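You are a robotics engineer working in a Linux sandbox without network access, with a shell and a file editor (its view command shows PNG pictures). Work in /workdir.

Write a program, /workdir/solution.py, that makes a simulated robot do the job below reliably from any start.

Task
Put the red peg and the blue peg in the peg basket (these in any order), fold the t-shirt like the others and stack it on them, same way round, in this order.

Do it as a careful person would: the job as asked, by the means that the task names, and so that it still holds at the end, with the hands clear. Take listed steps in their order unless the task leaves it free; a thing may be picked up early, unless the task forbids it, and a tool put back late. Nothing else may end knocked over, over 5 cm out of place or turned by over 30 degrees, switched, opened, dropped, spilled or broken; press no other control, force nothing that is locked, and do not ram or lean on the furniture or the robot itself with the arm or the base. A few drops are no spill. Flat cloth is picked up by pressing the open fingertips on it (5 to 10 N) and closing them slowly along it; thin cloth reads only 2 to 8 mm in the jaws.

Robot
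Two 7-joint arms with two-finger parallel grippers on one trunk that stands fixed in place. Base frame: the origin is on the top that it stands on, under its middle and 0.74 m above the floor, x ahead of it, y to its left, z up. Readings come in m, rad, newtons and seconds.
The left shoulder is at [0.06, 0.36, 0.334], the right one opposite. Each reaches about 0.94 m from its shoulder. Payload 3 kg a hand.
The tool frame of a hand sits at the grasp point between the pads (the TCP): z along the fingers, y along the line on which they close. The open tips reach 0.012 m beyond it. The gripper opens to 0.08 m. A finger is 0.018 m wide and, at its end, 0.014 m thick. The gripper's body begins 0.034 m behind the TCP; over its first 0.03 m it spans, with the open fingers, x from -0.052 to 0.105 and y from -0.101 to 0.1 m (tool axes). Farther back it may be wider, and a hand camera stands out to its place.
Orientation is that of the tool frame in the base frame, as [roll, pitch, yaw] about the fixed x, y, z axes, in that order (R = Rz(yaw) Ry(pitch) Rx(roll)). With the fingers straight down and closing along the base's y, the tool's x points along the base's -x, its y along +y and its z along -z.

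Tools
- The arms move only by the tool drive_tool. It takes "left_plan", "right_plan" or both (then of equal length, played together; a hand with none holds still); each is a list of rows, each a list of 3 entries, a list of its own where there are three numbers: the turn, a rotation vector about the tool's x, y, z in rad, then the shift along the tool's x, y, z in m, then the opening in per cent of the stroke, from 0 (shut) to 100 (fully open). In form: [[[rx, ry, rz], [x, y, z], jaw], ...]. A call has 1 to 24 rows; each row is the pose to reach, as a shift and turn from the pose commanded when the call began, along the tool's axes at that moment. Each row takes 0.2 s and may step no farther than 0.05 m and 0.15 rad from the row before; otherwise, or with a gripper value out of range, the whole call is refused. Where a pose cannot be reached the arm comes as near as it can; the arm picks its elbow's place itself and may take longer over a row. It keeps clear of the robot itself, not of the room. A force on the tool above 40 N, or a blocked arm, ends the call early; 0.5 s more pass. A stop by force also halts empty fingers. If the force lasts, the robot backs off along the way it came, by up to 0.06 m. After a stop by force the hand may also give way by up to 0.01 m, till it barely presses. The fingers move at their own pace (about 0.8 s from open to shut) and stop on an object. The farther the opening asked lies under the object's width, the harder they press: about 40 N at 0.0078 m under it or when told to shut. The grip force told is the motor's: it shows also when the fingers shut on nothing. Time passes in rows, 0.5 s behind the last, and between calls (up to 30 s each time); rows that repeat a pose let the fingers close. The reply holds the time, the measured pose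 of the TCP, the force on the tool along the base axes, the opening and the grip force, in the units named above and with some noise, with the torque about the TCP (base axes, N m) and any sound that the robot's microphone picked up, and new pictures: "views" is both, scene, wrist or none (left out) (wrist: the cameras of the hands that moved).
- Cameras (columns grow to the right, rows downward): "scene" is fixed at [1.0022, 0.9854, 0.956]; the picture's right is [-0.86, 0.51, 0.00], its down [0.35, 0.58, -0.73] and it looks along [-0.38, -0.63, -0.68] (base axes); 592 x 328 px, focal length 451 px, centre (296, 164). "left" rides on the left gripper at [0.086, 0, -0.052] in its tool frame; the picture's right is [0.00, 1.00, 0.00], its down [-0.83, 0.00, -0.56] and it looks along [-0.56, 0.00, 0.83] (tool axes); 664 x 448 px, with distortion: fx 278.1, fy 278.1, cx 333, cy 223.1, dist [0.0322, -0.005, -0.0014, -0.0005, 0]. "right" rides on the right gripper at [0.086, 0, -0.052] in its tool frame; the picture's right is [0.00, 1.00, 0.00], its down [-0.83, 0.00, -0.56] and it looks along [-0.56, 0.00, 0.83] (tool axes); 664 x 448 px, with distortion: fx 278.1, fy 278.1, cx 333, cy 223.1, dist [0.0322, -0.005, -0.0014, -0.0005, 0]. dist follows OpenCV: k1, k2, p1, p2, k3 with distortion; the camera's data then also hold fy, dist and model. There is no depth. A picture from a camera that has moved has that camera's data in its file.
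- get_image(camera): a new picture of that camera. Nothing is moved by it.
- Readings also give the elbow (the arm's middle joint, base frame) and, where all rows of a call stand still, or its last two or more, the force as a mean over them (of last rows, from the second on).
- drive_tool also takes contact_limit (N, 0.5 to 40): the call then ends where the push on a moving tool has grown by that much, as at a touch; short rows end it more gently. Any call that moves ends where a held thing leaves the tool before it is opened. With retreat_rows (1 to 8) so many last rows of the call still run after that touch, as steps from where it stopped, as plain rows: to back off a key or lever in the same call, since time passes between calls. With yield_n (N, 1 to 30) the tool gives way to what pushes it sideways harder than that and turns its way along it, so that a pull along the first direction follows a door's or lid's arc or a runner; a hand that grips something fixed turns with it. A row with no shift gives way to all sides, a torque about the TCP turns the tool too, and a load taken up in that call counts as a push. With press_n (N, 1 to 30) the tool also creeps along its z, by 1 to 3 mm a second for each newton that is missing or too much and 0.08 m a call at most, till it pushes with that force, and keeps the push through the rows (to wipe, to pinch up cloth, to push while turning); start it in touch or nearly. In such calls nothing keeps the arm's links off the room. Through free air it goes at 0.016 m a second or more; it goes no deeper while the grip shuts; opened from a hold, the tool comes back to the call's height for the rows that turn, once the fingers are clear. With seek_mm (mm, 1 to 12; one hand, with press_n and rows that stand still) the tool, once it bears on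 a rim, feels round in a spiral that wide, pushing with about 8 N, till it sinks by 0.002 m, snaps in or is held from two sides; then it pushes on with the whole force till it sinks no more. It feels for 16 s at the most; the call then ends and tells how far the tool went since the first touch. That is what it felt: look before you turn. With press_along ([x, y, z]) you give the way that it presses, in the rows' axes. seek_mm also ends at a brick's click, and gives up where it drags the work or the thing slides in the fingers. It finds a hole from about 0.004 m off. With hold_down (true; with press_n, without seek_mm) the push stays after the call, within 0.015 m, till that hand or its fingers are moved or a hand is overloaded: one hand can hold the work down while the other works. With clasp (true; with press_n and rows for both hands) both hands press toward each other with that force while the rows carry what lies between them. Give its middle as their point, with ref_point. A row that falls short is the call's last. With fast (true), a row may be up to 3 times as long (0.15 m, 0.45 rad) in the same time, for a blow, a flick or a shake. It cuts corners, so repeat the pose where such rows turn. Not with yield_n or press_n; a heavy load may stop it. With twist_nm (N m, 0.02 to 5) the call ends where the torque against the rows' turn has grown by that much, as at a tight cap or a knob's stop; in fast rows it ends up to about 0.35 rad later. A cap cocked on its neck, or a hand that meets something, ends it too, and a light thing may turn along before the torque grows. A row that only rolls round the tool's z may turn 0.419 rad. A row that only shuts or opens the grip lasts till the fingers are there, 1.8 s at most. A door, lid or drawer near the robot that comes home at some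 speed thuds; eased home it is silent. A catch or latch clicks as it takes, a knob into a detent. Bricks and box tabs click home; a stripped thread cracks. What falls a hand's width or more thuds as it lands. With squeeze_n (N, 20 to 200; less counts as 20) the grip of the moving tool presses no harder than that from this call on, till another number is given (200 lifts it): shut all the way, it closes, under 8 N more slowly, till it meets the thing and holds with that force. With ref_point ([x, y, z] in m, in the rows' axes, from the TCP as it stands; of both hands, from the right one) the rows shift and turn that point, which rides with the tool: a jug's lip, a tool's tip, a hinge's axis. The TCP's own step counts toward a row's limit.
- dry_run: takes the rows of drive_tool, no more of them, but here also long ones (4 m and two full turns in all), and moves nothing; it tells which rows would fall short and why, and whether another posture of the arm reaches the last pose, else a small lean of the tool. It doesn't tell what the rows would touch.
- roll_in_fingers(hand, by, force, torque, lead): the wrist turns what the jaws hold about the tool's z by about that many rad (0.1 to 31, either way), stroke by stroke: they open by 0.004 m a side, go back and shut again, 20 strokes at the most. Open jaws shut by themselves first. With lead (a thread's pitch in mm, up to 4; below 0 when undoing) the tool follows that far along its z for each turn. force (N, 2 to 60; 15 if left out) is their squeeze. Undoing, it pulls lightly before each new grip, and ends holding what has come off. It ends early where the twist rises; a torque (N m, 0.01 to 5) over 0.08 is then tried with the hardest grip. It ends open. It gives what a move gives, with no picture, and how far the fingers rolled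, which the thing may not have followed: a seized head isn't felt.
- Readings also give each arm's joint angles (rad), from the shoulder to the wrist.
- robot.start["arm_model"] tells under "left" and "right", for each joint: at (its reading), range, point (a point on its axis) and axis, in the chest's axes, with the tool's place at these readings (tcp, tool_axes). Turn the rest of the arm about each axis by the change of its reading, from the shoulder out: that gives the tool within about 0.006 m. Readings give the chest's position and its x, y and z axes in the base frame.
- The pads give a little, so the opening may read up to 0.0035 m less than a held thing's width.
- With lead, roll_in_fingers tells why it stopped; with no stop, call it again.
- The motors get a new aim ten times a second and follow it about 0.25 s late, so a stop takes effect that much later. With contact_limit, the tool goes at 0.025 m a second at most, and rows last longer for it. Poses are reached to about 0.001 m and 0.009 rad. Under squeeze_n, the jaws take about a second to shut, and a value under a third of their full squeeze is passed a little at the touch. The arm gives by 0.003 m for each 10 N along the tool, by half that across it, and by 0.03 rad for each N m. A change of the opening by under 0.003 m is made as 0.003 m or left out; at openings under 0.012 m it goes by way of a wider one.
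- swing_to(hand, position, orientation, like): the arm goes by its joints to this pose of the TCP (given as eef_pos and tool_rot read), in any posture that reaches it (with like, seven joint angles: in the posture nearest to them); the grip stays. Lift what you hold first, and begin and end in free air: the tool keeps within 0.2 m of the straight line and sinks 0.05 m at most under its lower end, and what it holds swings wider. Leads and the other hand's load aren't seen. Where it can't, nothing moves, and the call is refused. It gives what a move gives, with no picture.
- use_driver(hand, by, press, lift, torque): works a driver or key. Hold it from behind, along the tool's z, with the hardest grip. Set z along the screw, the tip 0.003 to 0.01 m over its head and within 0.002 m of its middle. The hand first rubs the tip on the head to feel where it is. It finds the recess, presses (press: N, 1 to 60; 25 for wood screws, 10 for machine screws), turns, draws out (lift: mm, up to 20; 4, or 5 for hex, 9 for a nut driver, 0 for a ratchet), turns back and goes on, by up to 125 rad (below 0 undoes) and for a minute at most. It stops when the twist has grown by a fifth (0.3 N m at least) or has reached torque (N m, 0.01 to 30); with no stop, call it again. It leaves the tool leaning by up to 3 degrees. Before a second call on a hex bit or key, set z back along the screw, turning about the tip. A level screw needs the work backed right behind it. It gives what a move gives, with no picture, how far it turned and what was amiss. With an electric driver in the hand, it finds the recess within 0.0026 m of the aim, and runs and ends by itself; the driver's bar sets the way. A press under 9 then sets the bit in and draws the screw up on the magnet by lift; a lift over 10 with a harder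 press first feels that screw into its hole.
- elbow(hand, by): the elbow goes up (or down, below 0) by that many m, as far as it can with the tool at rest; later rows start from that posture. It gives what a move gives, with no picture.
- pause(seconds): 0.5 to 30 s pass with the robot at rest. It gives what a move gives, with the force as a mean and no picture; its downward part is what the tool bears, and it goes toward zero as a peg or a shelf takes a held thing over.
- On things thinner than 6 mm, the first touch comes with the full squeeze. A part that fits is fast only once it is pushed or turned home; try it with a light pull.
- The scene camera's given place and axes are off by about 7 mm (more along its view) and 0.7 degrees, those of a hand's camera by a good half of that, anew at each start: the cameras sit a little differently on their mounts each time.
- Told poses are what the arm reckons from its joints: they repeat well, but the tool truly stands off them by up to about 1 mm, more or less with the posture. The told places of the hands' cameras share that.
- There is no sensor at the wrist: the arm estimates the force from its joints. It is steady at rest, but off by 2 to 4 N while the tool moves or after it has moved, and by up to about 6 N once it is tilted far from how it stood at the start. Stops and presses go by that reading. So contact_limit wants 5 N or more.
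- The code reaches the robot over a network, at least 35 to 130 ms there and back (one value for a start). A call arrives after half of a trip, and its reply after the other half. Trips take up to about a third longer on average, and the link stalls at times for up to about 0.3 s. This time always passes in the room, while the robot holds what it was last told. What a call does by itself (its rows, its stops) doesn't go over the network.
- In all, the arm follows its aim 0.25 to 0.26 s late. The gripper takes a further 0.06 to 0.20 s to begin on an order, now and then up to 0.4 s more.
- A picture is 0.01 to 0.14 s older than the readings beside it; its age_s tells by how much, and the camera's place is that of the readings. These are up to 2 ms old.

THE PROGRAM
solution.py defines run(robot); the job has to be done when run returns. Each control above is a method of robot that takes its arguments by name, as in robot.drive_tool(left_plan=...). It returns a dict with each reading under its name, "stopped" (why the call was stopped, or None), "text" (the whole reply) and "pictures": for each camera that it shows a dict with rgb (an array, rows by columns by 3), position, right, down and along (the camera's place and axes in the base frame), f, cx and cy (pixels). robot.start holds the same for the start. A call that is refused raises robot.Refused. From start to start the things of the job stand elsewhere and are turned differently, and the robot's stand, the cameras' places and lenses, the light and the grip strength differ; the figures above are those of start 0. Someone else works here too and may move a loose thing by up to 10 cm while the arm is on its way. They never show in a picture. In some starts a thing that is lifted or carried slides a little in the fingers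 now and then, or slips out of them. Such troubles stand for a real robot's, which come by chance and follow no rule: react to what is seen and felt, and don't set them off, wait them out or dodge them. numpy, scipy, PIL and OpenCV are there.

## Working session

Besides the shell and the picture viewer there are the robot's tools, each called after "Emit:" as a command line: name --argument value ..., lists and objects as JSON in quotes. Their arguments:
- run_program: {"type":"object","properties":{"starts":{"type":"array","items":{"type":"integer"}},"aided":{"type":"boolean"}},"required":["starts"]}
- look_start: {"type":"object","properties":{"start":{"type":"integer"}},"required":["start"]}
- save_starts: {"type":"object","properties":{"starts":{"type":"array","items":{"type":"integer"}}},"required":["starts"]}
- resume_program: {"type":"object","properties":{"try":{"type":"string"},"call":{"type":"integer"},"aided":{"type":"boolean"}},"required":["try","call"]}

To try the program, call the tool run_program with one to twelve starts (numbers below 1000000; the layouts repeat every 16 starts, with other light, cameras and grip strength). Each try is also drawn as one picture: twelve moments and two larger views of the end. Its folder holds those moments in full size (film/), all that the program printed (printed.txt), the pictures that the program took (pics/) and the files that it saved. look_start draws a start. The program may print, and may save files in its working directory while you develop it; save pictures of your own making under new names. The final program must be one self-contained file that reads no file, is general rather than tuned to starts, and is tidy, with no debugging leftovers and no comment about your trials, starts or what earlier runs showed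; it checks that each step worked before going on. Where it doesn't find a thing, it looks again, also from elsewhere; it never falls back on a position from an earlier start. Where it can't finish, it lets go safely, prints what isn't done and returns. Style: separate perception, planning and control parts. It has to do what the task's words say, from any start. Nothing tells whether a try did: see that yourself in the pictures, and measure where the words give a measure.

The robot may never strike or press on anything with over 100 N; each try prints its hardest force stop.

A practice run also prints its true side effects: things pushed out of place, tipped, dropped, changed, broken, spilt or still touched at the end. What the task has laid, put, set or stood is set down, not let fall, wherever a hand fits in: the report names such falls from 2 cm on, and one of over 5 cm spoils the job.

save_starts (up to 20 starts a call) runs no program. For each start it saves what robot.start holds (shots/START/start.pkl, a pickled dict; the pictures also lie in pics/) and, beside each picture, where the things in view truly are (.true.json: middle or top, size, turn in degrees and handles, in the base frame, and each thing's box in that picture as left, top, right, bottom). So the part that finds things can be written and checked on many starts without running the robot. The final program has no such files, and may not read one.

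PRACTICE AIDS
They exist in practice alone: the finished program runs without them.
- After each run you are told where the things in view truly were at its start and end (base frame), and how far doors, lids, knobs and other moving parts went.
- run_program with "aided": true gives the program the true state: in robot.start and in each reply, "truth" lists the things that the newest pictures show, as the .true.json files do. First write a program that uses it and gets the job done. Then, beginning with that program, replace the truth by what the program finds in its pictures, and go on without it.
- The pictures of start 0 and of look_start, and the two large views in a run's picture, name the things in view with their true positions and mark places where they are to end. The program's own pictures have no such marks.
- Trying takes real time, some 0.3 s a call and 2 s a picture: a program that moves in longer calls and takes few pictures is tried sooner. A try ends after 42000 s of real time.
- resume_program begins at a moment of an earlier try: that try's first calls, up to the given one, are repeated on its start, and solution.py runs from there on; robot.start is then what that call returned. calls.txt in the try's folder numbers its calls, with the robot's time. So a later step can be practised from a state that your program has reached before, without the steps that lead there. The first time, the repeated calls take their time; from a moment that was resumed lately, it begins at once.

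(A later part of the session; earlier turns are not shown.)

View /workdir/runs/063_start640002/film.png

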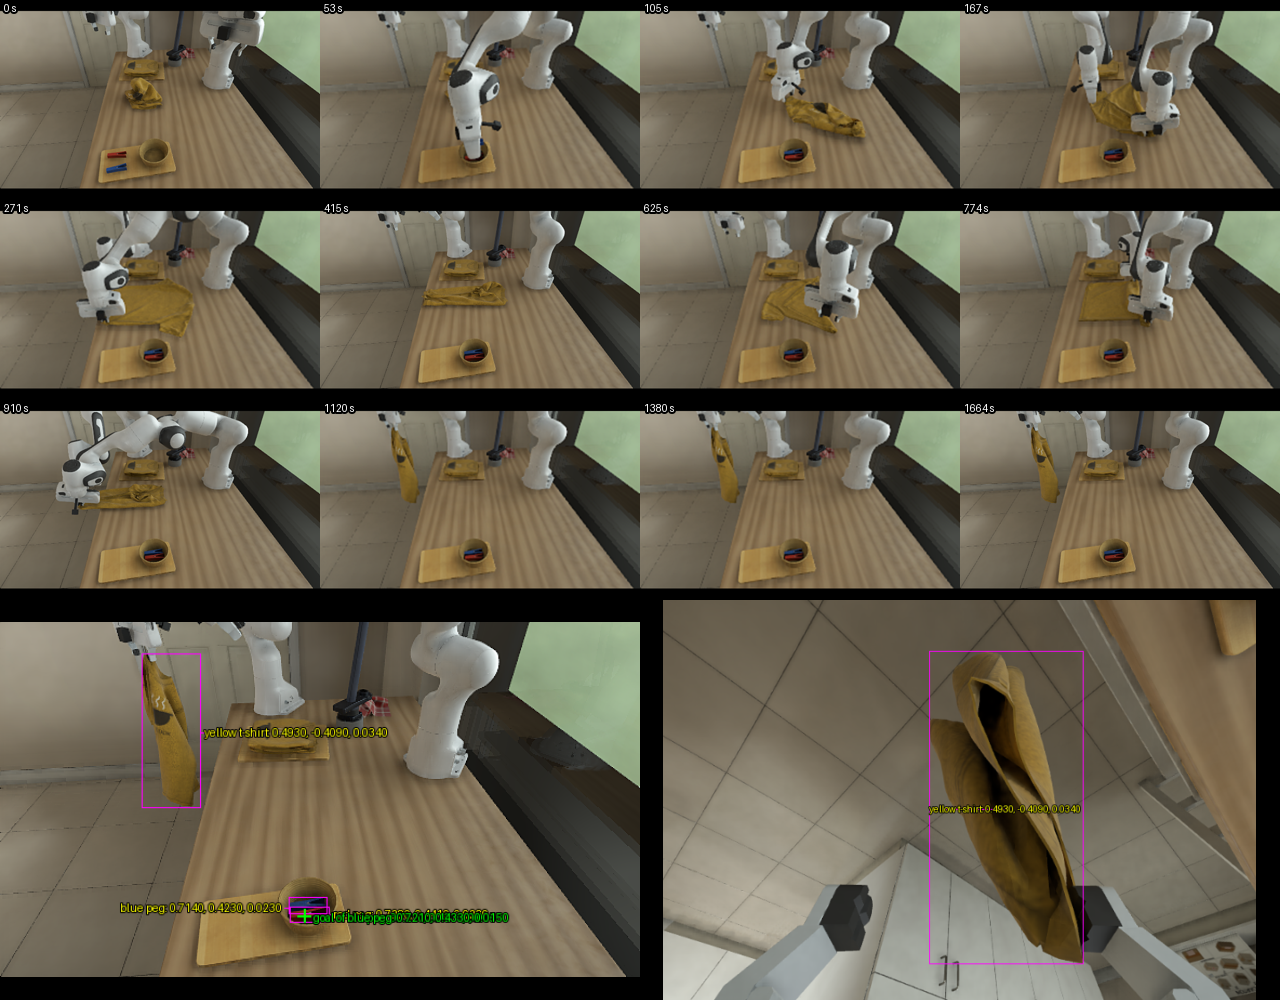

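```bash
cd /workdir; uniq -c runs/063_start640002/printed.txt; ls runs/063_start640002/pics/*.png | head -40 | xargs -n1 basename | tr '\n' ' '; echo; head -130 runs/063_start640002/calls.txt | tr '\n' ';'; OUT=a python3 dev/endpics.py 063_start52002 063_start52008 063_start52012 063_start52014 063_start640000 063_start640005; OUT=b python3 dev/endpics.py 063_start640006 063_start640013 063_start640008 063_start640012 063_start640014
```

```text
      2 setback: a hand fell short of its goal
     37 setback: the shirt is nowhere to be seen
      1 setback: the shirt could not be spread out
     40 setback: the shirt is nowhere to be seen
      1 setback: the shirt could not be spread out
      1 Not done: the t-shirt does not lie neatly folded on the pile.
000_left.png 000_right.png 000_scene.png 004_left.png 006_left.png 009_left.png 011_left.png 014_left.png 016_left.png 018_left.png 020_left.png 028_left.png 034_left.png 036_left.png 044_left.png 050_left.png 052_left.png 061_left.png 075_left.png 090_left.png 1001_left.png 1003_left.png 1005_left.png 1007_left.png 1009_left.png 1011_left.png 1013_left.png 1015_left.png 1018_left.png 1020_left.png 1022_left.png 1024_left.png 1026_left.png 1028_left.png 1031_left.png 106_left.png 121_left.png 136_left.png 150_left.png 165_left.png 
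1 4.8 s drive_tool;2 6.1 s swing_to;3 6.2 s get_image;4 9.3 s drive_tool;5 9.4 s get_image;6 14.2 s drive_tool;7 14.2 s get_image;8 17.2 s drive_tool;9 17.2 s get_image;10 22.8 s drive_tool;11 22.9 s get_image;12 24.6 s drive_tool;13 24.7 s get_image;14 25.7 s drive_tool;15 25.8 s get_image;16 27.5 s drive_tool;17 27.6 s get_image;18 28.9 s drive_tool;19 30.8 s drive_tool;20 32.5 s drive_tool;21 33.8 s drive_tool;22 35.4 s drive_tool;23 35.5 s get_image;24 38.0 s drive_tool;25 39.0 s drive_tool;26 40.5 s drive_tool;27 42.2 s drive_tool;28 42.3 s get_image;29 44.8 s drive_tool;30 44.9 s get_image;31 46.4 s drive_tool;32 48.2 s drive_tool;33 50.0 s drive_tool;34 51.2 s drive_tool;35 52.9 s drive_tool;36 53.0 s get_image;37 55.3 s drive_tool;38 56.3 s drive_tool;39 57.7 s drive_tool;40 59.7 s drive_tool;41 59.8 s get_image;42 63.4 s drive_tool;43 63.5 s get_image;44 66.2 s drive_tool;45 68.4 s drive_tool;46 73.4 s drive_tool;47 75.3 s drive_tool;48 79.1 s drive_tool;49 79.2 s get_image;50 82.5 s drive_tool;51 83.7 s drive_tool;52 84.5 s drive_tool;53 85.2 s drive_tool;54 86.2 s drive_tool;55 88.6 s drive_tool;56 92.6 s drive_tool;57 96.4 s drive_tool;58 97.8 s drive_tool;59 102.0 s drive_tool;60 102.1 s get_image;61 105.2 s drive_tool;62 106.4 s drive_tool;63 107.2 s drive_tool;64 107.9 s drive_tool;65 108.7 s drive_tool;66 111.1 s drive_tool;67 115.3 s drive_tool;68 119.0 s drive_tool;69 120.4 s drive_tool;70 125.4 s drive_tool;71 125.5 s get_image;72 131.8 s drive_tool;73 133.0 s drive_tool;74 133.8 s drive_tool;75 134.6 s drive_tool;76 135.5 s drive_tool;77 141.1 s drive_tool;78 145.3 s drive_tool;79 149.3 s drive_tool;80 150.7 s drive_tool;81 154.4 s drive_tool;82 158.2 s drive_tool;83 158.3 s get_image;84 163.6 s drive_tool;85 164.8 s drive_tool;86 165.6 s drive_tool;87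 166.4 s drive_tool;88 167.2 s drive_tool;89 172.8 s drive_tool;90 177.1 s drive_tool;91 181.5 s drive_tool;92 182.8 s drive_tool;93 186.4 s drive_tool;94 190.0 s drive_tool;95 190.1 s get_image;96 194.4 s drive_tool;97 195.6 s drive_tool;98 196.4 s drive_tool;99 197.3 s drive_tool;100 198.1 s drive_tool;101 199.5 s drive_tool;102 204.5 s drive_tool;103 209.7 s drive_tool;104 210.6 s drive_tool;105 212.6 s drive_tool;106 216.3 s drive_tool;107 219.5 s drive_tool;108 219.5 s get_image;109 224.9 s drive_tool;110 226.1 s drive_tool;111 226.9 s drive_tool;112 227.7 s drive_tool;113 228.5 s drive_tool;114 230.8 s drive_tool;115 234.4 s drive_tool;116 237.8 s drive_tool;117 243.4 s drive_tool;118 247.8 s drive_tool;119 251.9 s drive_tool;120 252.1 s get_image;121 256.2 s drive_tool;122 257.4 s drive_tool;123 258.3 s drive_tool;124 259.1 s drive_tool;125 259.9 s drive_tool;126 261.7 s drive_tool;127 266.7 s drive_tool;128 271.1 s drive_tool;129 272.1 s drive_tool;130 273.2 s drive_tool;063_start52002 265_left.png 291_left.png pile a -0.116 0.116 b -0.090 0.112 | stack a -0.114 0.124 b -0.104 0.108 print off [0.018 0.001] mis 0.018
063_start52008 185_left.png 209_left.png pile a -0.114 0.114 b -0.099 0.105 | stack a -0.120 0.118 b -0.098 0.109 print off [0.001 0.003] mis 0.014
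063_start52012 183_left.png 206_left.png pile a -0.117 0.117 b -0.101 0.108 | stack a -0.127 0.113 b -0.096 0.103 print off [0.005 0.006] mis 0.013
063_start52014 446_left.png 468_left.png pile a -0.118 0.118 b -0.095 0.112 | stack a -0.123 0.123 b -0.102 0.106 print off [0.005 0.005] mis 0.011
063_start640000 697_left.png 721_left.png pile a -0.116 0.116 b -0.103 0.107 | stack a -0.124 0.119 b -0.108 0.103 print off [0.008 0.004] mis 0.013
063_start640005 291_left.png 313_left.png pile a -0.115 0.115 b -0.101 0.106 | stack a -0.120 0.122 b -0.105 0.102 print off [0.012 0.005] mis 0.012
063_start640006 363_left.png 387_left.png pile a -0.113 0.113 b -0.097 0.106 | stack a -0.115 0.122 b -0.107 0.107 print off [0.005 0.004] mis 0.012
063_start640013 194_left.png 219_left.png pile a -0.113 0.113 b -0.098 0.106 | stack a -0.117 0.123 b -0.103 0.113 print off [ 0.007 -0.004] mis 0.018
063_start640008 296_left.png 320_left.png pile a -0.114 0.114 b -0.098 0.105 | stack a -0.125 0.113 b -0.096 0.100 print off [0.008 0.011] mis 0.011
063_start640012 186_left.png 210_left.png pile a -0.116 0.116 b -0.097 0.108 | stack a -0.119 0.113 b -0.106 0.107 print off [0.005 0.006] mis 0.012
063_start640014 258_left.png 283_left.png pile a -0.116 0.116 b -0.100 0.108 | stack a -0.127 0.119 b -0.113 0.109 print off [-0.002 -0.012] mis 0.018
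```

```bash
cd /workdir; sed -n 468,1097p solution.py
```

```text
# ======================================================================================
# Planning
# ======================================================================================

TWIST_MIDDLE = {"left": -np.pi / 4, "right": np.pi / 4}
TWIST_RANGE = 2.6
HAND_BODY = np.array([(x, y, -0.036) for x in (-0.035, 0.0, 0.035) for y in np.linspace(-0.101, 0.101, 9)]
                     + [(x, y, -0.034) for x in (-0.052, 0.07, 0.105) for y in (-0.03, 0.03)])
FINGER_BACK = np.array([(x, y, z) for x in (-0.01, 0.01) for y, z in ((0.014, 0.012), (0.03, -0.008), (0.048, -0.024))])


@dataclass
class Pose:
    """A hand: its TCP, the way its camera looks (yaw), the way its fingers lean, and its opening."""
    point: np.ndarray
    yaw: float
    lean: np.ndarray = field(default_factory=lambda: np.zeros(2))
    jaw: float = OPEN

    @property
    def place(self):
        return self.point[:2]

    @property
    def wrist(self):
        return self.point - 0.21 * self.axes()[:, 2]

    def axes(self):
        c, s = direction(self.yaw)
        tilt = Rotation.from_rotvec([self.lean[1], -self.lean[0], 0]).as_matrix()
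        return tilt @ np.array([[-c, -s, 0], [-s, c, 0], [0, 0, -1.0]])

    def toward(self, goal, part):
        return Pose(self.point + (goal.point - self.point) * part, self.yaw + (goal.yaw - self.yaw) * part,
                    self.lean + (goal.lean - self.lean) * part, goal.jaw)

    def gap_to(self, other):
        return norm(other.point - self.point) + 0.1 * abs(other.yaw - self.yaw)

    def but(self, **changes):
        return replace(self, **changes)

    def at_height(self, z):
        return self.but(point=at(self.point, z))

    def above(self, z):
        return self.at_height(max(z, self.point[2]))

    def shifted(self, way, dz=0.0):
        return self.but(point=self.point + at(way, dz))


def hand_underside(jaw):
    """Points of the hand that may meet something first, in the tool's axes."""
    finger = FINGER_BACK + [0, jaw / 2, 0]
    return np.vstack([HAND_BODY, finger, finger * [1, -1, 1]])


def within_workspace(hand, place):
    """Whether the arm works at this place with its elbow up and clear of the mast at the origin."""
    shoulder = SHOULDER[hand][:2]
    way, radius = unit(place - shoulder), norm(place - shoulder)
    nearest = shoulder + np.clip(-shoulder @ way, 0, radius) * way
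    return radius > 0.31 and norm(nearest) > 0.125


def azimuth(hand, place):
    return heading(place[:2] - SHOULDER[hand][:2])


def easy_yaw(hand, place):
    """The yaw that puts the wrist's last joint in the middle of its range."""
    return azimuth(hand, place) + TWIST_MIDDLE[hand]


def unwrapped(hand, place, yaw):
    return easy_yaw(hand, place) + wrap(yaw - easy_yaw(hand, place))


def stretch(hand, pose):
    """The distance from shoulder to wrist that a pose asks for."""
    fingers = pose.axes()[:, 2]
    offset = pose.wrist - SHOULDER[hand]
    depth = offset @ fingers
    return float(np.hypot(norm(offset - depth * fingers) - 0.088, depth))


def wrist_straight(hand, pose):
    """Whether a pose at the table's height comes near the singular posture of the wrist."""
    return norm(pose.place - SHOULDER[hand][:2]) - 0.39 < pose.lean @ direction(azimuth(hand, pose.place))


def leaned(pose, way, leans, suits):
    """The pose with the first of these further leans that suits, or else with the last."""
    poses = [pose.but(lean=pose.lean + lean * way) for lean in leans]
    return next(filter(suits, poses), poses[-1])


def within_reach(hand, pose, limit=0.7):
    """The pose, leaning outward no more than the arm's length asks."""
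    return leaned(pose, direction(azimuth(hand, pose.place)), np.arange(0, 1.3, 0.02), lambda p: stretch(hand, p) <= limit)


def reaching(hand, point, yaw):
    """A shut hand in the air, as near to upright and to this yaw as the arm allows."""
    middle = easy_yaw(hand, point)
    pose = within_reach(hand, Pose(point, float(np.clip(yaw, middle - TWIST_RANGE, middle + TWIST_RANGE)), jaw=0.0), 0.68)
    return leaned(pose, -direction(azimuth(hand, point)), LEANS, lambda p: norm((p.wrist - SHOULDER[hand])[:2]) > 0.405)


def roomy(hand, pose):
    """The pose, moved to a distance from the shoulder at which the arm rises without twisting."""
    radius = norm(pose.place - SHOULDER[hand][:2])
    return pose.shifted((np.clip(radius, 0.53, 0.75) - radius) * direction(azimuth(hand, pose.place)))


def mast_gap(pose):
    body = np.vstack([HAND_BODY, HAND_BODY - [0, 0, 0.06]])
    return min(np.linalg.norm((pose.point + body @ pose.axes().T)[:, :2], axis=1).min(), norm(pose.wrist[:2]) - 0.08)


def viewpoint(place, height, yaw=-np.pi / 2):
    """The pose in which the hand's camera looks straight down on a place."""
    pose = Pose(np.zeros(3), yaw, -0.597 * direction(yaw))
    return pose.but(point=at(place, height) - pose.axes() @ [0.086, 0, -0.052])


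SURVEY = viewpoint(vec(0.46, -0.27), 0.55)
RIGHT_REST = Pose(vec(0.03, -0.66, 0.3), -np.pi / 4)
HOMES = {"left": (SURVEY, [0.5, 0.4, 0.0, 1.1, 0.0, 2.2, 0.0]),
         "right": (RIGHT_REST, [0.0, -0.3, 0.0, 2.5, 0.0, 1.0, 0.0])}
PILE_VIEWS = [viewpoint(vec(0.14, -0.25), 0.45), viewpoint(vec(0.2, -0.3), 0.55), viewpoint(vec(0.08, -0.3), 0.4)]
TRAY_VIEWS = [viewpoint(vec(0.76, -0.26), 0.33), viewpoint(vec(0.7, -0.3), 0.48), viewpoint(vec(0.7, -0.05), 0.45)]
TURNED_VIEWS = [viewpoint(vec(0.66, -0.2), 0.52, 0.6), viewpoint(vec(0.76, -0.22), 0.26, 0.7)]
SHIRT_VIEWS = [viewpoint(vec(0.5, -0.12), 0.6), viewpoint(vec(0.3, -0.3), 0.58)]
LONG_LAY = [vec(0.38, -0.34, 0.58), vec(0.7, 0.035, 0.06), vec(0.73, 0.07, 0.035)]
SHORT_LAY = [vec(0.4, -0.31, 0.46), vec(0.6, -0.085, 0.07), vec(0.63, -0.05, 0.035)]
HEM_LINE, STRIP_MIDDLE = -0.445, 0.393
FOLD_LINE = {"cuff": 0.099, "corner": 0.072}
SWING_WAY, SWING_HEIGHT = 0.12, 0.53
RISE, DRAW = 0.7, 0.12
PICKUP = Frame(vec(0.495, -0.35), 0.1 - np.pi / 2)
FOLD_END = -0.105
LEANS = np.arange(0, 0.66, 0.05)


@dataclass
class Room:
    """What stands on the table and is to be kept clear of."""
    pile: Frame
    basket: np.ndarray

    @property
    def middle(self):
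        """The u at which the shirt is spread, between the pile and the basket."""
        pile_end = self.pile.corners(FOLDED_LENGTH, FOLDED_WIDTH)[:, 0].max()
        return float(np.clip(pile_end + 0.243, 0.45, 0.47))

    def clearance(self, pose):
        """How far the hand stays above the pile, the basket and the robot's own feet."""
        points = pose.point + hand_underside(pose.jaw) @ pose.axes().T
        places = points[:, :2]
        tops = np.where(self.pile.encloses(places, FOLDED_LENGTH + 0.036, FOLDED_WIDTH + 0.04), PILE_TOP, -1.0)
        tops[np.linalg.norm(places - self.basket, axis=1) < BASKET_RADIUS + 0.012] = BASKET_RIM
        tops[np.linalg.norm(places, axis=1) < 0.075] = 1.0
        tops[np.linalg.norm(places - SHOULDER["left"][:2], axis=1) < 0.13] = 1.0
        return float((points[:, 2] - tops).min())

    def on_board(self, pose):
        """Whether a fingertip would come down on the board under the pile."""
        a, b = np.meshgrid([-0.009, 0.009], np.linspace(-1, 1, 7) * (pose.jaw / 2 + 0.014))
        tips = Frame(pose.place, pose.yaw).place(a, b)
        return self.pile.encloses(tips, BOARD_LENGTH + 0.02, BOARD_WIDTH + 0.02).any()

    def pinch_pose(self, hand, place, closing, jaw, yaw_near=None, freedom=np.pi / 2):
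        """A pose with both fingertips on the table, closing as nearly along `closing` as reach and room allow.

        Near the shoulder the fingers lean inward, because a straight wrist is a singular one.
        """
        if not within_workspace(hand, place):
            return None
        easy = easy_yaw(hand, place)
        yaw_near = easy if yaw_near is None else yaw_near
        radius, outward = norm(place - SHOULDER[hand][:2]), azimuth(hand, place)
        options = []
        for turn, side in itertools.product(np.linspace(-freedom, freedom, 9), (-np.pi / 2, np.pi / 2)):
            yaw = unwrapped(hand, place, heading(closing) + side + turn)
            if abs(yaw - easy) < (TWIST_RANGE if radius > 0.4 else 1.7):
                cost = 2 * abs(turn) + 0.3 * abs(yaw - yaw_near) + 1.5 * self.on_board(Pose(at(place, 0), yaw, jaw=jaw))
                ease = np.clip(1.7 * (0.475 - radius), 0, 0.25) * np.cos(yaw - outward)
                for tilt, roll in itertools.product(np.linspace(-0.6, 0.6, 25), (0.0, -0.06, 0.06, -0.12, 0.12)):
                    pose = Pose(at(place, 0.0125 * np.cos(tilt) + 0.007 * abs(np.sin(tilt)) + 0.01 * abs(roll)), yaw,
                                tilt * direction(yaw) + roll * perp(direction(yaw)), jaw)
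                    options.append((cost + 2 * abs(tilt + ease) + 4 * abs(roll) + 2 * wrist_straight(hand, pose), pose))
        poses = (pose for _, pose in sorted(options, key=lambda option: option[0]))
        return next((pose for pose in poses if stretch(hand, pose) < 0.705 and self.clearance(pose) > 0.003), None)

    def peg_grip(self, peg):
        """The left hand across a peg, leaning outward only as far as its reach asks."""
        def option(turn):
            yaw = unwrapped("left", peg.place, peg.axis + turn)
            grip = Pose(at(peg.place, 0.025), yaw, -0.1 * direction(yaw), 0.04)
            outward = direction(azimuth("left", peg.place))
            return leaned(grip, outward, np.arange(0, 0.5, 0.02), lambda pose: stretch("left", pose) < 0.695)

        def cost(pose):
            twist = abs(pose.yaw - easy_yaw("left", peg.place))
            camera_low = max(pose.lean @ direction(pose.yaw), 0)
            return twist + 20 * (twist > TWIST_RANGE) + 10 * camera_low + 5 * (self.clearance(pose) < 0)

        return min(map(option, (0, np.pi)), key=cost)

    def tip_grip(self, hand, shirt, tip, bite, turn=0.0):
        """A pinch at a corner of the outline, for a hand that is to turn by `turn` afterwards."""
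        inward = shirt.inward(tip)
        place = np.maximum(tip + bite * inward, vec(-1, FRONT_EDGE + 0.012))
        return self.pinch_pose(hand, place, perp(inward), 0.055, easy_yaw(hand, place) - turn / 2)

    def tip_grips(self, shirt, tips, bite):
        return share_out(tips, lambda hand, tip, turn: self.tip_grip(hand, shirt, tip, bite, turn))

    def corner_grip(self, hand, place, closing, turn):
        return self.pinch_pose(hand, place, closing, 0.045, azimuth(hand, place) + 0.3 - turn / 2, 0.8)

    def hem_grips(self, shirt, hem):
        sides = shirt.sides(hem, 0.015, 0.04) + vec(0.014, -0.014)
        corners = [hem.place(shirt.extent(hem, b - 0.008, b + 0.008)[0] + 0.008, b) for b in sides]
        return share_out(corners, lambda hand, place, turn: self.corner_grip(hand, place, hem.along, turn))


def share_out(places, grip_at):
    """Grips of the two hands at two places, shared so that the arms get there; None if they cannot."""
    for left, right in sorted(itertools.permutations(places), key=lambda pair: (pair[1] - pair[0]) @ vec(1, 0.6)):
        angle = heading(left - right)
        if -1.05 < angle < 2.0:
            grips = {"left": grip_at("left", left, -angle), "right": grip_at("right", right, -angle)}
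            if all(grips.values()):
                return grips
    return None


def line_of(grips):
    """Middle, heading (from the right hand to the left) and length of the line between two grips."""
    across = grips["left"].place - grips["right"].place
    return grips["right"].place + across / 2, heading(across), norm(across)


def carry_line(grips, stations):
    """Paths on which two hands keep their distance through stations of (u, v, z, heading)."""
    middle, start, span = line_of(grips)
    stations = np.array([(*middle, 0.06, start), *stations], float)
    steps = [stations[0]]
    for here, there in zip(stations, stations[1:]):
        count = int(abs(there[3] - here[3]) / 0.4) + 1
        steps += [here + (there - here) * (k + 1) / count for k in range(count)]
    return {hand: [reaching(hand, at(step[:2] + sign * span / 2 * direction(step[3]), step[2]),
                            grips[hand].yaw + step[3] - start) for step in steps]
            for hand, sign in zip(HANDS, (1, -1))}


def hem_lay(room, grips):
    """Paths on which the shirt is lifted by its hem and laid down toward the front edge.

    It is swung a little toward the robot first and lands on its way back, so that its top trails.
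    """
    (u0, v0), angle, _ = line_of(grips)
    u, v, z = room.middle, max(-0.12 - max(0.16 * angle, -0.06 * angle), -0.38), SWING_HEIGHT
    lift = [((u + u0) / 2, min(v, (v + v0) / 2), 0.28, angle), (u, v, 0.49, 0.5 * angle), (u, min(0.8 * v, -0.12), z, 0)]
    rest = [(u, -SWING_WAY, z, 0)] * 7
    lay = [(u, 0, z, 0), (u, -0.01, z - 0.09, 0), (u, -0.35, 0.09, 0), (u, HEM_LINE + 0.022, 0.025, 0)]
    paths = carry_line(grips, lift + rest + lay)
    return [{hand: path[part] for hand, path in paths.items()} for part in (slice(-len(lay)), slice(-len(lay), None))]


def side_grip(room, shirt, hem, side, hand, part, jaw=0.028):
    """A pinch at the cuff or at the hem's corner: across the side edge if there is room, else along it."""
    out, edge = side * hem.across, side_point(shirt, hem, side, part)
    ways = [(0.004, out), (0.01, hem.along), (0.025, hem.along), (0.04, hem.along)]
    grips = (room.pinch_pose(hand, edge - (depth + drop / 3) * out - drop * hem.along, closing, jaw, freedom=0.5)
             for drop in ((0, 0.015, 0.03) if part == "cuff" else (0,)) for depth, closing in ways)
    grip = next((grip for grip in grips if grip and norm(grip.lean) < 0.3
                 and not wrist_straight(hand, grip) and not room.on_board(grip)), None)
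    return grip


def side_travel(grip, shirt, hem, side, part):
    """How far a pinched side edge is laid over; the second fold makes up for the first, to give the pile's width."""
    out = side * hem.across
    a, b = hem.local(grip.place)
    bite = grip.jaw / 2 * abs(perp(direction(grip.yaw)) @ out) + 0.034 * (direction(grip.yaw) @ out) ** 2
    if part == "shoulder":
        return -0.05 * out - 0.015 * hem.along
    if part == "cuff":
        spare = FOLDED_WIDTH / 2 - side_edges(shirt, hem, -side)[2]
        line = FOLD_LINE["cuff"] + np.clip(0.7 * spare - 0.003, -0.01, 0.004) * (abs(spare) < 0.03)
        return hem.place(a - 0.016, side * (2 * line + bite + 0.015) - b) - grip.place
    return hem.place(0.024, side * (2 * FOLD_LINE["corner"] + bite + 0.015 - (HEM_WIDTH / 2 - 0.004))) - grip.place


def side_fold(room, shirt, hem, side, loose, jaw):
    """Grips at the loose parts of a side and their travels; two hands, if they get there, keep the seam straight."""
    shares = [dict(zip(HANDS, loose))] * (len(loose) == 2) + [{hand: loose[0]} for hand in HANDS[::side]]
    for parts in shares:
        grips = {hand: side_grip(room, shirt, hem, side, hand, part, jaw) for hand, part in parts.items()}
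        if all(grips.values()):
            return grips, {hand: side_travel(grips[hand], shirt, hem, side, part) for hand, part in parts.items()}
< truncated lines 308-333 >
...the hem's corner and under the arm, clear of the pile's board."""
    seam = shirt.sides(hem, 0.2, 0.23)[0]
    armpits = (room.pinch_pose("left", hem.place(0.245, seam + depth), hem.along, 0.04, -np.pi, 0.3)
               for depth in np.arange(0.008, 0.07, 0.01))
    return {"left": next((grip for grip in armpits if grip and not room.on_board(grip)), None),
            "right": side_grip(room, shirt, hem, -1, "right", "corner")}


def page_turn(room, grips):
    """Paths on which the near side seam is lifted and laid down on the far side, like a book's page."""
    (_, v), angle, _ = line_of(grips)
    return carry_line(grips, [(room.middle + du, v + dv, z, angle) for du, dv, z in (
        (-0.09, 0, 0.16), (-0.03, -0.02, 0.46), (-0.15, 0, 0.46), (-0.16, 0, 0.36), (0.11, 0, 0.08), (0.15, 0, 0.035))])


def fold_arc(grip, travel, rise, end_height, count):
    """The path on which a pinched edge is laid over by `travel`."""
    angles = np.linspace(0, np.pi, count + 1)[1:]
    heights = grip.point[2] + (end_height - grip.point[2]) * angles / np.pi + rise * norm(travel) / 2 * np.sin(angles)
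    return [grip.but(point=at(grip.place + travel * (1 - np.cos(angle)) / 2, z), jaw=0.0)
            for angle, z in zip(angles, heights)]


def pair_at(middle, angle, span, z, splay=(0.0, 0.0), lean=(0.0, 0.0), jaw=0.0):
    """Both hands, their cameras outward, at the ends of a line that heads from the right one to the left."""
    way = direction(angle)
    return {"left": Pose(at(middle + span / 2 * way, z), angle - np.pi, vec(*lean) - splay[0] * way, jaw),
            "right": Pose(at(middle - span / 2 * way, z), angle, vec(*lean) + splay[1] * way, jaw)}


def paths_through(pairs):
    return {hand: [pair[hand] for pair in pairs] for hand in HANDS}


def pinch_pair(right, left, inward, roll, splay):
    """Grips at the edge of a thick layer, rolled so that the outer fingers reach the table."""
    line = left - right
    pair = pair_at(right + line / 2, heading(line), norm(line), 0.0115 + 0.027 * roll, splay, roll * inward, 0.04)
    return {hand: pair[hand].shifted((0, 0), 0.006 * abs(tilt)) for hand, tilt in zip(HANDS, splay)}


def fold_grips(pile, frame, width):
    """Grips at both ends of the bundle's fold; the hands lean as they will have to over the pile."""
    reach, shift = np.clip(width / 2 - 0.016, 0.077, 0.08), grip_shift(pile)
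    return pinch_pair(*frame.place(0.005, vec(reach - shift, -reach - shift / 3)), frame.along, 0.13, (0.32, -0.42))


def grip_shift(pile):
    """How far inward the right hand holds the bundle, where the pile is very near its shoulder."""
    nearest = norm(pile.place(-0.06, -0.078) - SHOULDER["right"][:2])
    return float(np.clip(0.185 - nearest, 0, 0.012))


def over_pile(pile, a, b, z, span, back):
    """Both hands abreast over the pile; they lean back toward the collars, and aside to give the right arm room.

    Leaning aside would swing the hem's flap open under the right hand, so that hand turns against it.
    """
    pair = pair_at(pile.place(a, b), pile.angle - np.pi / 2, span, z, (5 * max(0.165 - span, 0), 0), back * pile.along)
    right = leaned(pair["right"], -pile.across, np.arange(0.14, 0.79, 0.02), lambda pose: stretch("right", pose) > 0.228)
    aside = right.lean - pair["right"].lean
    return {"left": pair["left"].but(lean=pair["left"].lean + aside),
            "right": right.but(yaw=right.yaw + norm(aside) * np.clip(10 * (z - 0.08), 0, 1.25))}


def wrists_apart(pile, pair):
    """The left hand leans away from its shoulder and from the right hand, lest its elbow swing round."""
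    left, right = pair["left"], pair["right"]
    left = left.but(lean=0.5 * left.lean @ pile.across * pile.across)
    left = leaned(left, pile.along, LEANS, lambda pose: stretch("left", pose) > 0.4)
    left = left.shifted(0.04 * (right.lean - left.lean) @ pile.along * pile.along)
    return dict(pair, left=leaned(left, -pile.across, LEANS, lambda pose: norm(pose.wrist - right.wrist) > 0.22))


def laying_path(pile, span):
    """Let the hanging bundle down just behind the pile and draw it on; the right arm clears mast and shoulder."""
    shift = grip_shift(pile)

    def path(rear, back):
        stations = [(rear, 2 * shift, 0.33), *np.linspace((rear, 2 * shift, 0.27), (FOLD_END, 1.2 * shift, 0.073), 6)]
        return [over_pile(pile, *station, span, back) for station in stations]

    def cost(choice):
        rights = [pair["right"] for pair in path(*choice)]
        cramped = 4 * max(0.055 - min(map(mast_gap, rights)), 0) + max(0.228 - min(stretch("right", pose) for pose in rights), 0)
        return 20 * cramped - 15 * choice[0] + abs(choice[1] - 0.45) + lean_aside(pile, rights)

    best = min(itertools.product((0.135, 0.125, 0.115), np.arange(0.2, 0.61, 0.1)), key=cost)
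    pairs = [over_pile(pile, 0.08, shift + 0.07, 0.34, span, 0.3 * best[1])] + path(*best)
    return [wrists_apart(pile, pair) for pair in pairs[:-2]] + pairs[-2:]


def lean_aside(pile, poses):
    return max(-pose.lean @ pile.across for pose in poses)


def spin(frame, length):
    """The path on which the left hand slides the bundle clear of the pile and turns it round for the pickup."""
    middle, turn = frame.place(length / 2, 0.0), wrap(PICKUP.angle - frame.angle)
    yaws = [unwrapped("left", middle, frame.angle + half + turn / 2) for half in (0, np.pi)]
    yaw = min(yaws, key=lambda yaw: abs(yaw - easy_yaw("left", middle)))
    start = Pose(at(middle, 0.015), yaw - turn / 2)
    return {"left": [start, start.shifted(0.6 * (PICKUP.origin - middle)), Pose(at(PICKUP.origin, 0.015), yaw + turn / 2)]}


def way_to_pile(pile, grips, along):
    """The legs of the way on which two hands lift the bundle by its fold and lay it on the pile."""
    middle, angle, span = line_of(grips)
    lift = [pair_at(place, angle, span, z, (0.4, -0.1)) for place, z in (
        (middle + 0.03 * along, 0.07), (middle + 0.1 * along, 0.2), (vec(0.39, -0.29), 0.33))]
    lay = laying_path(pile, span)
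    return [lift[:1], lift[1:], lay[:2], lay[2:3], lay[3:]]
# ======================================================================================
# Control
# ======================================================================================

class Setback(Exception):
    """A step did not work out; the things have to be looked at anew."""


class Crowded(Setback):
    """A move ended early because one arm had to make way for the other."""


class Arms:
    """The robot's two hands, driven in the table frame."""

    def __init__(self, robot):
        self.robot = robot
        self.readings = dict(robot.start)
        self.jaw = {hand: min(OPEN, self.opening(hand)) for hand in HANDS}
        self.mount = np.zeros(6)

    def call(self, control, **arguments):
        try:
            reply = getattr(self.robot, control)(**arguments)
        except self.robot.Refused as refusal:
            raise Setback(f"{control} was refused: {refusal}")
        self.readings.update(reply)
        return reply

    def opening(self, hand):
        return self.readings[hand + "_opening"]

    def push(self, hand):
        """The upward force on the hand."""
        return self.readings[hand + "_ft_force"][2]

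    def holds(self, hand):
        return self.jaw[hand] == 0 and 0.0012 < self.opening(hand) < 0.035

    def pose(self, hand):
        point = BASE_TO_TABLE @ self.readings[hand + "_eef_pos"]
        axes = BASE_TO_TABLE @ Rotation.from_euler("xyz", self.readings[hand + "_tool_rot"]).as_matrix()
        lean = unit(axes[:2, 2]) * np.arccos(np.clip(-axes[2, 2], -1, 1))
        upright_x = Rotation.from_rotvec([-lean[1], lean[0], 0]).apply(axes[:, 0])
        return Pose(point, unwrapped(hand, point, heading(-upright_x)), lean, self.jaw[hand])

    def play(self, rows, **options):
        """Drive the hands through equally long lists of poses, one pose a row."""
        total = len(next(iter(rows.values())))
        size = int(np.ceil(total / np.ceil(total / 24)))
        for first in range(0, total, size):
            plans = {}
            for hand, poses in rows.items():
                origin = poses[first - 1] if first else self.pose(hand)
                back = origin.axes().T
                plans[hand + "_plan"] = [[Rotation.from_matrix(back @ pose.axes()).as_rotvec().tolist(),
                                          (back @ (pose.point - origin.point)).tolist(),
                                          float(np.clip(100 * pose.jaw / OPEN, 0, 100))]
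                                         for pose in poses[first:first + size]]
                self.jaw[hand] = poses[first:first + size][-1].jaw
            reply = self.call("drive_tool", **plans, **options)
            short = max(norm(self.pose(hand).point - poses[first:first + size][-1].point) for hand, poses in rows.items())
            if reply["stopped"] or short > 0.025:
                crowded = "other arm" in (reply["stopped"] or reply["text"])
                raise (Crowded if crowded else Setback)(reply["stopped"] or "a hand fell short of its goal")

    def move(self, paths, step=0.046, tries=3, **options):
        """Drive the hands together in straight lines through their lists of poses."""
        here = {hand: self.pose(hand) for hand in paths}
        rows = {hand: [] for hand in paths}
        for leg in range(max(map(len, paths.values()))):
            there = {hand: path[min(leg, len(path) - 1)] for hand, path in paths.items()}
            count = int(np.ceil(max(max(norm(there[hand].point - here[hand].point) / step,
                                        np.hypot(there[hand].yaw - here[hand].yaw,
                                                 norm(there[hand].lean - here[hand].lean)) / 0.13)
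                                    for hand in paths) + 1e-6))
            for hand in paths:
                rows[hand] += [here[hand].toward(there[hand], (k + 1) / count) for k in range(count)]
            here = there
        try:
            self.play(rows, **options)
        except Crowded:
            if tries == 1:
                raise
            gaps = sum(np.array([self.pose(hand).gap_to(pose) for pose in poses]) for hand, poses in rows.items())
            self.move({hand: poses[np.argmin(gaps):] for hand, poses in rows.items()}, step, tries - 1, **options)

    def grip(self, hands, jaw, **options):
        self.play({hand: [self.pose(hand).but(jaw=jaw)] for hand in hands}, **options)

    def pinch(self, grips, hover=0.14):
        """Press the open fingertips on the cloth and close them; fails if a hand comes up empty."""
        if not grips or not all(grips.values()):
            raise Setback("the cloth is out of reach")
        self.move({hand: [self.pose(hand).above(hover), grip.at_height(hover), grip.shifted((0, 0), 0.03)]
                   for hand, grip in grips.items()})
        unloaded = {hand: self.push(hand) for hand in grips}
        for margin in (0.012, 0.007, 0.003, 0.0):
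            sinking = {hand: [grip.shifted((0, 0), margin)] for hand, grip in grips.items()
                       if self.push(hand) - unloaded[hand] < 6}
            if sinking:
                with contextlib.suppress(Setback):
                    self.move(sinking, step=0.007)
        for _ in range(2):
            try:
                self.grip(grips, 0.0)
                break
            except Setback:
                continue
        self.check_hold(grips)

    def sweep_off(self, ways):
        """Open the fingers a little and move them on, so that the edge they held falls forward."""
        self.grip(ways, 0.018)
        self.move({hand: [self.pose(hand).shifted(way, 0.002)] for hand, way in ways.items()}, step=0.015)

    def check_hold(self, hands):
        for hand in hands:
            if not self.holds(hand):
                raise Setback(f"the {hand} hand holds nothing")

    def carry(self, paths, **options):
        self.move(paths, **options)
        self.check_hold(paths)

    def twist(self, hand):
        """How far the arm has turned its elbow or its wrist out of the upright plane."""
        joints = self.readings[hand + "_joint angles"]
        return max(abs(joints[2]), abs(joints[4]))

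    def raise_elbow(self, hand):
        for _ in range(3):
            if abs(self.readings[hand + "_joint angles"][2]) > 0.3:
                with contextlib.suppress(Setback):
                    self.call("elbow", hand=hand, by=0.2)

    def go_home(self, twist=0.38):
        """Both hands rise and go to their resting poses, the right one first, and the elbows go up."""
        left, right = self.pose("left").above(0.14), self.pose("right").above(0.14)
        onward = [roomy("left", left), SURVEY] if self.twist("left") < 0.7 else [left.above(0.2)]
        try:
            self.move({"left": [left] + onward, "right": [right, RIGHT_REST]})
        except Setback:
            for hand in ("right", "left", "right"):
                with contextlib.suppress(Setback):
                    self.move({hand: [roomy(hand, self.pose(hand).above(0.2)), HOMES[hand][0]]})
        for hand in HANDS:
            if self.twist(hand) > twist or norm(self.pose(hand).point - HOMES[hand][0].point) > 0.03:
                self.swing_home(hand)

    def swing_home(self, hand):
        pose, upright = HOMES[hand]
        self.call("swing_to", hand=hand, position=(BASE_TO_TABLE.T @ pose.point).tolist(), like=upright,
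                  orientation=Rotation.from_matrix(BASE_TO_TABLE.T @ pose.axes()).as_euler("xyz").tolist())
        if self.jaw[hand] != pose.jaw:
            self.grip([hand], pose.jaw)

    def touch_down(self, hand, pose):
        """Go slowly to a pose; tells whether the hand got there without meeting anything."""
        try:
            self.move({hand: [pose]}, step=0.01, contact_limit=10)
        except Setback:
            return False
        return True

    def slide(self, paths, force):
        """Press open fingertips on folded cloth where the paths begin, and take it along under them."""
        self.move({hand: [path[0].shifted((0, 0), dz) for dz in (0.12, 0.03)] for hand, path in paths.items()})
        for hand, path in paths.items():
            self.touch_down(hand, path[0])
        self.move({hand: [pose.at_height(self.pose(hand).point[2]) for pose in path[1:]] for hand, path in paths.items()},
                  step=0.01, press_n=force)
        self.move({hand: [self.pose(hand).shifted((0, 0), 0.06)] for hand in paths})

    def picture(self):
        """A new picture of the left hand's camera."""
        return remounted(self.call("get_image", camera="left")["pictures"]["left"], self.mount)

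    def scene_picture(self):
        return self.call("get_image", camera="scene")["pictures"]["scene"]

    def look_from(self, pose):
        with contextlib.suppress(Crowded):
            self.move({"left": [self.pose("left").above(0.16), pose]}, tries=1)
        return self.picture()
```

```bash
cd /workdir; sed -n 774,802p solution.py; for r in 063_start640002 063_start640006 062_start1606; do echo $r; grep -n -B14 -A14 "elbow" runs/$r/calls.txt | cut -d- -f2- | cut -d: -f2- | tr '\n' ';' | sed 's/ s drive_tool//g'; echo; ls runs/$r/pics/*scene.png | xargs -n1 basename | tr '\n' ' '; echo; done; sed -n 175,230p runs/063_start640002/calls.txt | tr '\n' ';' | sed 's/ s drive_tool//g'; echo;  sed -n 395,460p runs/063_start640002/calls.txt | tr '\n' ';' | sed 's/ s drive_tool//g'; cat dev/mk.sh; grep -n "DEV" src/*.py | cut -c1-220
```

```text
            return grips, {hand: side_travel(grips[hand], shirt, hem, side, part) for hand, part in parts.items()}
    return {}, {}


def side_slide(room, hem):
    """Paths on which both hands draw the shirt by its folded near side, till the right one reaches the far side."""
    shift = vec(STRIP_MIDDLE - hem.origin[0], 0.0)
    goals = {hand: room.pinch_pose(hand, hem.place(a, -0.06) + shift, hem.across, 0.02)
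             for hand, a in zip(HANDS, (0.33, 0.05))}
    return all(goals.values()) and {hand: [goal.shifted(-shift), goal] for hand, goal in goals.items()}


def half_fold(strip, hem):
    """Grips at both corners of the strip's hem, and how far they are laid over to end under the collar."""
    middle = strip.sides(hem, 0.03, 0.07).mean()
    right, left = (hem.place(strip.extent(hem, b - 0.008, b + 0.008)[0] + 0.005, b) for b in middle + vec(-0.052, 0.052))
    grips = pinch_pair(right, left, hem.along, 0.08, (0.35, 0.35))
    sideways = np.nan_to_num(chest_offset(strip.view.picture, hem)) - middle - 0.004
    start, collar = strip.extent(hem, -0.06, 0.06)
    curled = np.clip(start + SHIRT_LENGTH - collar, 0, 0.02)
    goal = start + SHIRT_LENGTH - 1.3 * curled - 0.021
    return grips, {hand: (goal - hem.local(grip.place)[0]) * hem.along + sideways * hem.across
                   for hand, grip in grips.items()}


def seam_grips(room, shirt, hem):
    """Grips on the near side seam, at the hem's corner and under the arm, clear of the pile's board."""
    seam = shirt.sides(hem, 0.2, 0.23)[0]
    armpits = (room.pinch_pose("left", hem.place(0.245, seam + depth), hem.along, 0.04, -np.pi, 0.3)
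063_start640002
210 458.4;211 459.8;212 464.4 s swing_to;213 466.9;214 467.0 s get_image;215 469.6;216 469.8 s get_image;217 475.2;218 477.2;219 478.0;220 478.8;221 479.5;222 480.7;223 481.9;224 483.6 s elbow;225 484.8 s elbow;226 488.2;227 492.1;228 493.4;229 499.7;230 500.9;231 503.9;232 507.1;233 510.2;234 512.8;235 514.4;236 518.2 s swing_to;237 519.4;238 519.5 s get_image;239 520.7;-;420 939.7;421 941.1;422 945.6 s swing_to;423 948.1;424 948.2 s get_image;425 951.1;426 951.1 s get_image;427 956.6;428 957.8;429 958.8;430 959.6;431 960.5;432 961.6;433 963.0;434 964.8 s elbow;435 966.1 s elbow;436 969.5;437 973.5;438 974.9;439 980.8;440 982.0;441 984.8;442 988.0;443 991.2;444 993.2;445 994.8;446 998.6 s swing_to;447 999.8;448 999.9 s get_image;449 1001.1;
000_scene.png 229_scene.png 237_scene.png 452_scene.png 460_scene.png 
063_start640006
146 295.8;147 297.2;148 301.7 s swing_to;149 304.9;150 305.0 s get_image;151 308.4;152 308.5 s get_image;153 314.6;154 315.9;155 316.7;156 317.5;157 318.3;158 319.7;159 321.7;160 323.8 s elbow;161 328.0;162 331.8;163 333.3;164 339.3;165 340.5;166 343.6;167 346.4;168 350.0;169 356.5;170 358.3;171 362.2 s swing_to;172 363.4;173 363.5 s get_image;174 364.8;-;311 697.7;312 699.1;313 703.6 s swing_to;314 706.8;315 706.9 s get_image;316 709.6;317 709.7 s get_image;318 715.0;319 716.3;320 717.2;321 718.8;322 719.6;323 720.9;324 722.1;325 723.9 s elbow;326 725.2 s elbow;327 728.6;328 732.5;329 733.9;330 738.2;331 740.1;332 741.8;333 743.0;334 745.6;335 747.7 s swing_to;336 749.1;337 752.5;338 752.6 s get_image;339 756.2;340 759.6;
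000_scene.png 157_scene.png 165_scene.png 338_scene.png 346_scene.png 
062_start1606
137 276.2;138 279.4;139 280.6 s swing_to;140 283.7;141 283.8 s get_image;142 287.1;143 287.2 s get_image;144 293.0;145 294.3;146 295.0;147 295.8;148 296.5;149 297.7;150 298.9;151 300.8 s elbow;152 304.1;153 307.9;154 309.3;155 315.3;156 316.6;157 319.7;158 322.5;159 325.6;160 327.7;161 329.4;162 333.4 s swing_to;163 334.6;164 334.6 s get_image;165 335.8;-;285 599.8;286 601.1;287 605.6 s swing_to;288 608.7;289 608.8 s get_image;290 612.1;291 612.2 s get_image;292 618.2;293 619.4;294 620.1;295 620.9;296 621.6;297 622.8;298 624.0;299 625.7 s elbow;300 626.8 s elbow;301 630.1;302 633.9;303 635.4;304 639.7;305 641.4;306 642.7;307 644.0;308 646.8;309 648.8 s swing_to;310 650.2;311 653.5;312 653.5 s get_image;313 657.3;314 660.6;
000_scene.png 144_scene.png 152_scene.png 307_scene.png 315_scene.png 
175 376.9;176 380.6;177 383.9;178 384.0 s get_image;179 389.1;180 390.3;181 391.1;182 392.6;183 393.4;184 399.0;185 401.4;186 407.0;187 411.1;188 414.5;189 414.6 s get_image;190 414.8 s get_image;191 419.0;192 420.1;193 420.9;194 421.7;195 422.5;196 423.7;197 425.3;198 425.4 s get_image;199 429.1;200 434.7;201 438.7;202 442.2 s swing_to;203 443.6;204 444.9 s swing_to;205 445.0 s get_image;206 447.7;207 449.7;208 453.7;209 457.4;210 458.4;211 459.8;212 464.4 s swing_to;213 466.9;214 467.0 s get_image;215 469.6;216 469.8 s get_image;217 475.2;218 477.2;219 478.0;220 478.8;221 479.5;222 480.7;223 481.9;224 483.6 s elbow;225 484.8 s elbow;226 488.2;227 492.1;228 493.4;229 499.7;230 500.9;
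395 890.0;396 891.0;397 894.6;398 898.7;399 898.8 s get_image;400 899.0 s get_image;401 903.0;402 904.4;403 905.2;404 906.2;405 907.0;406 908.1;407 909.7;408 909.8 s get_image;409 914.2;410 915.1;411 919.3;412 922.8 s swing_to;413 924.2;414 926.0 s swing_to;415 926.0 s get_image;416 928.7;417 930.7;418 934.7;419 938.7;420 939.7;421 941.1;422 945.6 s swing_to;423 948.1;424 948.2 s get_image;425 951.1;426 951.1 s get_image;427 956.6;428 957.8;429 958.8;430 959.6;431 960.5;432 961.6;433 963.0;434 964.8 s elbow;435 966.1 s elbow;436 969.5;437 973.5;438 974.9;439 980.8;440 982.0;441 984.8;442 988.0;443 991.2;444 993.2;445 994.8;446 998.6 s swing_to;447 999.8;448 999.9 s get_image;449 1001.1;450 1001.2 s get_image;451 1003.9;452 1005.3;453 1006.7;454 1009.9;455 1011.9;456 1017.2;457 1018.6;458 1022.4;459 1022.5 s get_image;460 1025.6;#!/bin/sh
cd /workdir && cat src/*.py dev/log.py "$@" > solution.py
src/b_perception.py:288:    log('misfit', [round(fit.fun, 3) for fit in fits], 'area', round(shirt.area, 3), 'length', round(shirt.length(), 3), shirt.print_place)  #DEV
src/b_perception.py:343:    log('edges', np.round([corner, waist, sleeve, shoulder], 3).tolist())  #DEV
src/b_perception.py:362:    log('size', round(np.ptp(a), 3), round(np.ptp(b), 3), round(width, 3), round(frame.angle - heading(collar_way), 2))  #DEV
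src/b_perception.py:376:    log('stacked', offset.round(3), np.round([-a.min() - FOLDED_LENGTH / 2, a.max() - FOLDED_LENGTH / 2, -b.min() - FOLDED_WIDTH / 2, b.max() - FOLDED_WIDTH / 2], 3))  #DEV
src/c_planning.py:283:    log('side', side, hand, part, np.round(hem.local(edge), 3), grip and (round(grip.yaw, 2), grip.lean.round(2)))  #DEV
src/c_planning.py:421:    log('lay', np.round(best, 3), round(min(stretch("right", pair["right"]) for pair in path(*best)), 3), [round(float(lean_aside(pile, [pair["right"]])), 2) for pair in path(*best)])  #DEV
src/e_job.py:21:    log('mount', arms.mount.round(4).tolist(), [len(s) for s in sightings])  #DEV
src/e_job.py:64:    log('setback', setback)  #DEV
src/e_job.py:173:                log('look', self.last_lay, self.lines, self.hem_lays, self.misses)  #DEV
src/e_job.py:188:        log('placed', self.in_place(hem), hem, 'uneven', round(unevenness(shirt, hem), 3), 'up', faces_up(shirt, hem))  #DEV
src/e_job.py:307:        log('slid', follow_hem(shirt, hem))  #DEV
src/e_job.py:344:        tee(arms, 'drawn')  #DEV
src/e_job.py:346:        log('swing', round(before, 3), round(swing, 3))  #DEV
src/e_job.py:350:        tee(arms, 'halved')  #DEV
src/e_job.py:369:        misplacement(stack, room.pile)  #DEV
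src/e_job.py:370:        arms.look_from(Pose(at(room.pile.origin + vec(0.2, -0.03), 0.16), -np.pi, 0.2 * direction(np.pi)))  #DEV
src/e_job.py:375:        log('bundle' if collar_heading > 0 else 'askew')  #DEV
src/e_job.py:382:        tee(self.arms, 'turned')  #DEV
src/e_job.py:394:            tee(self.arms)  #DEV
src/e_job.py:409:            log('flat')  #DEV
src/e_job.py:431:    log(room)  #DEV
```

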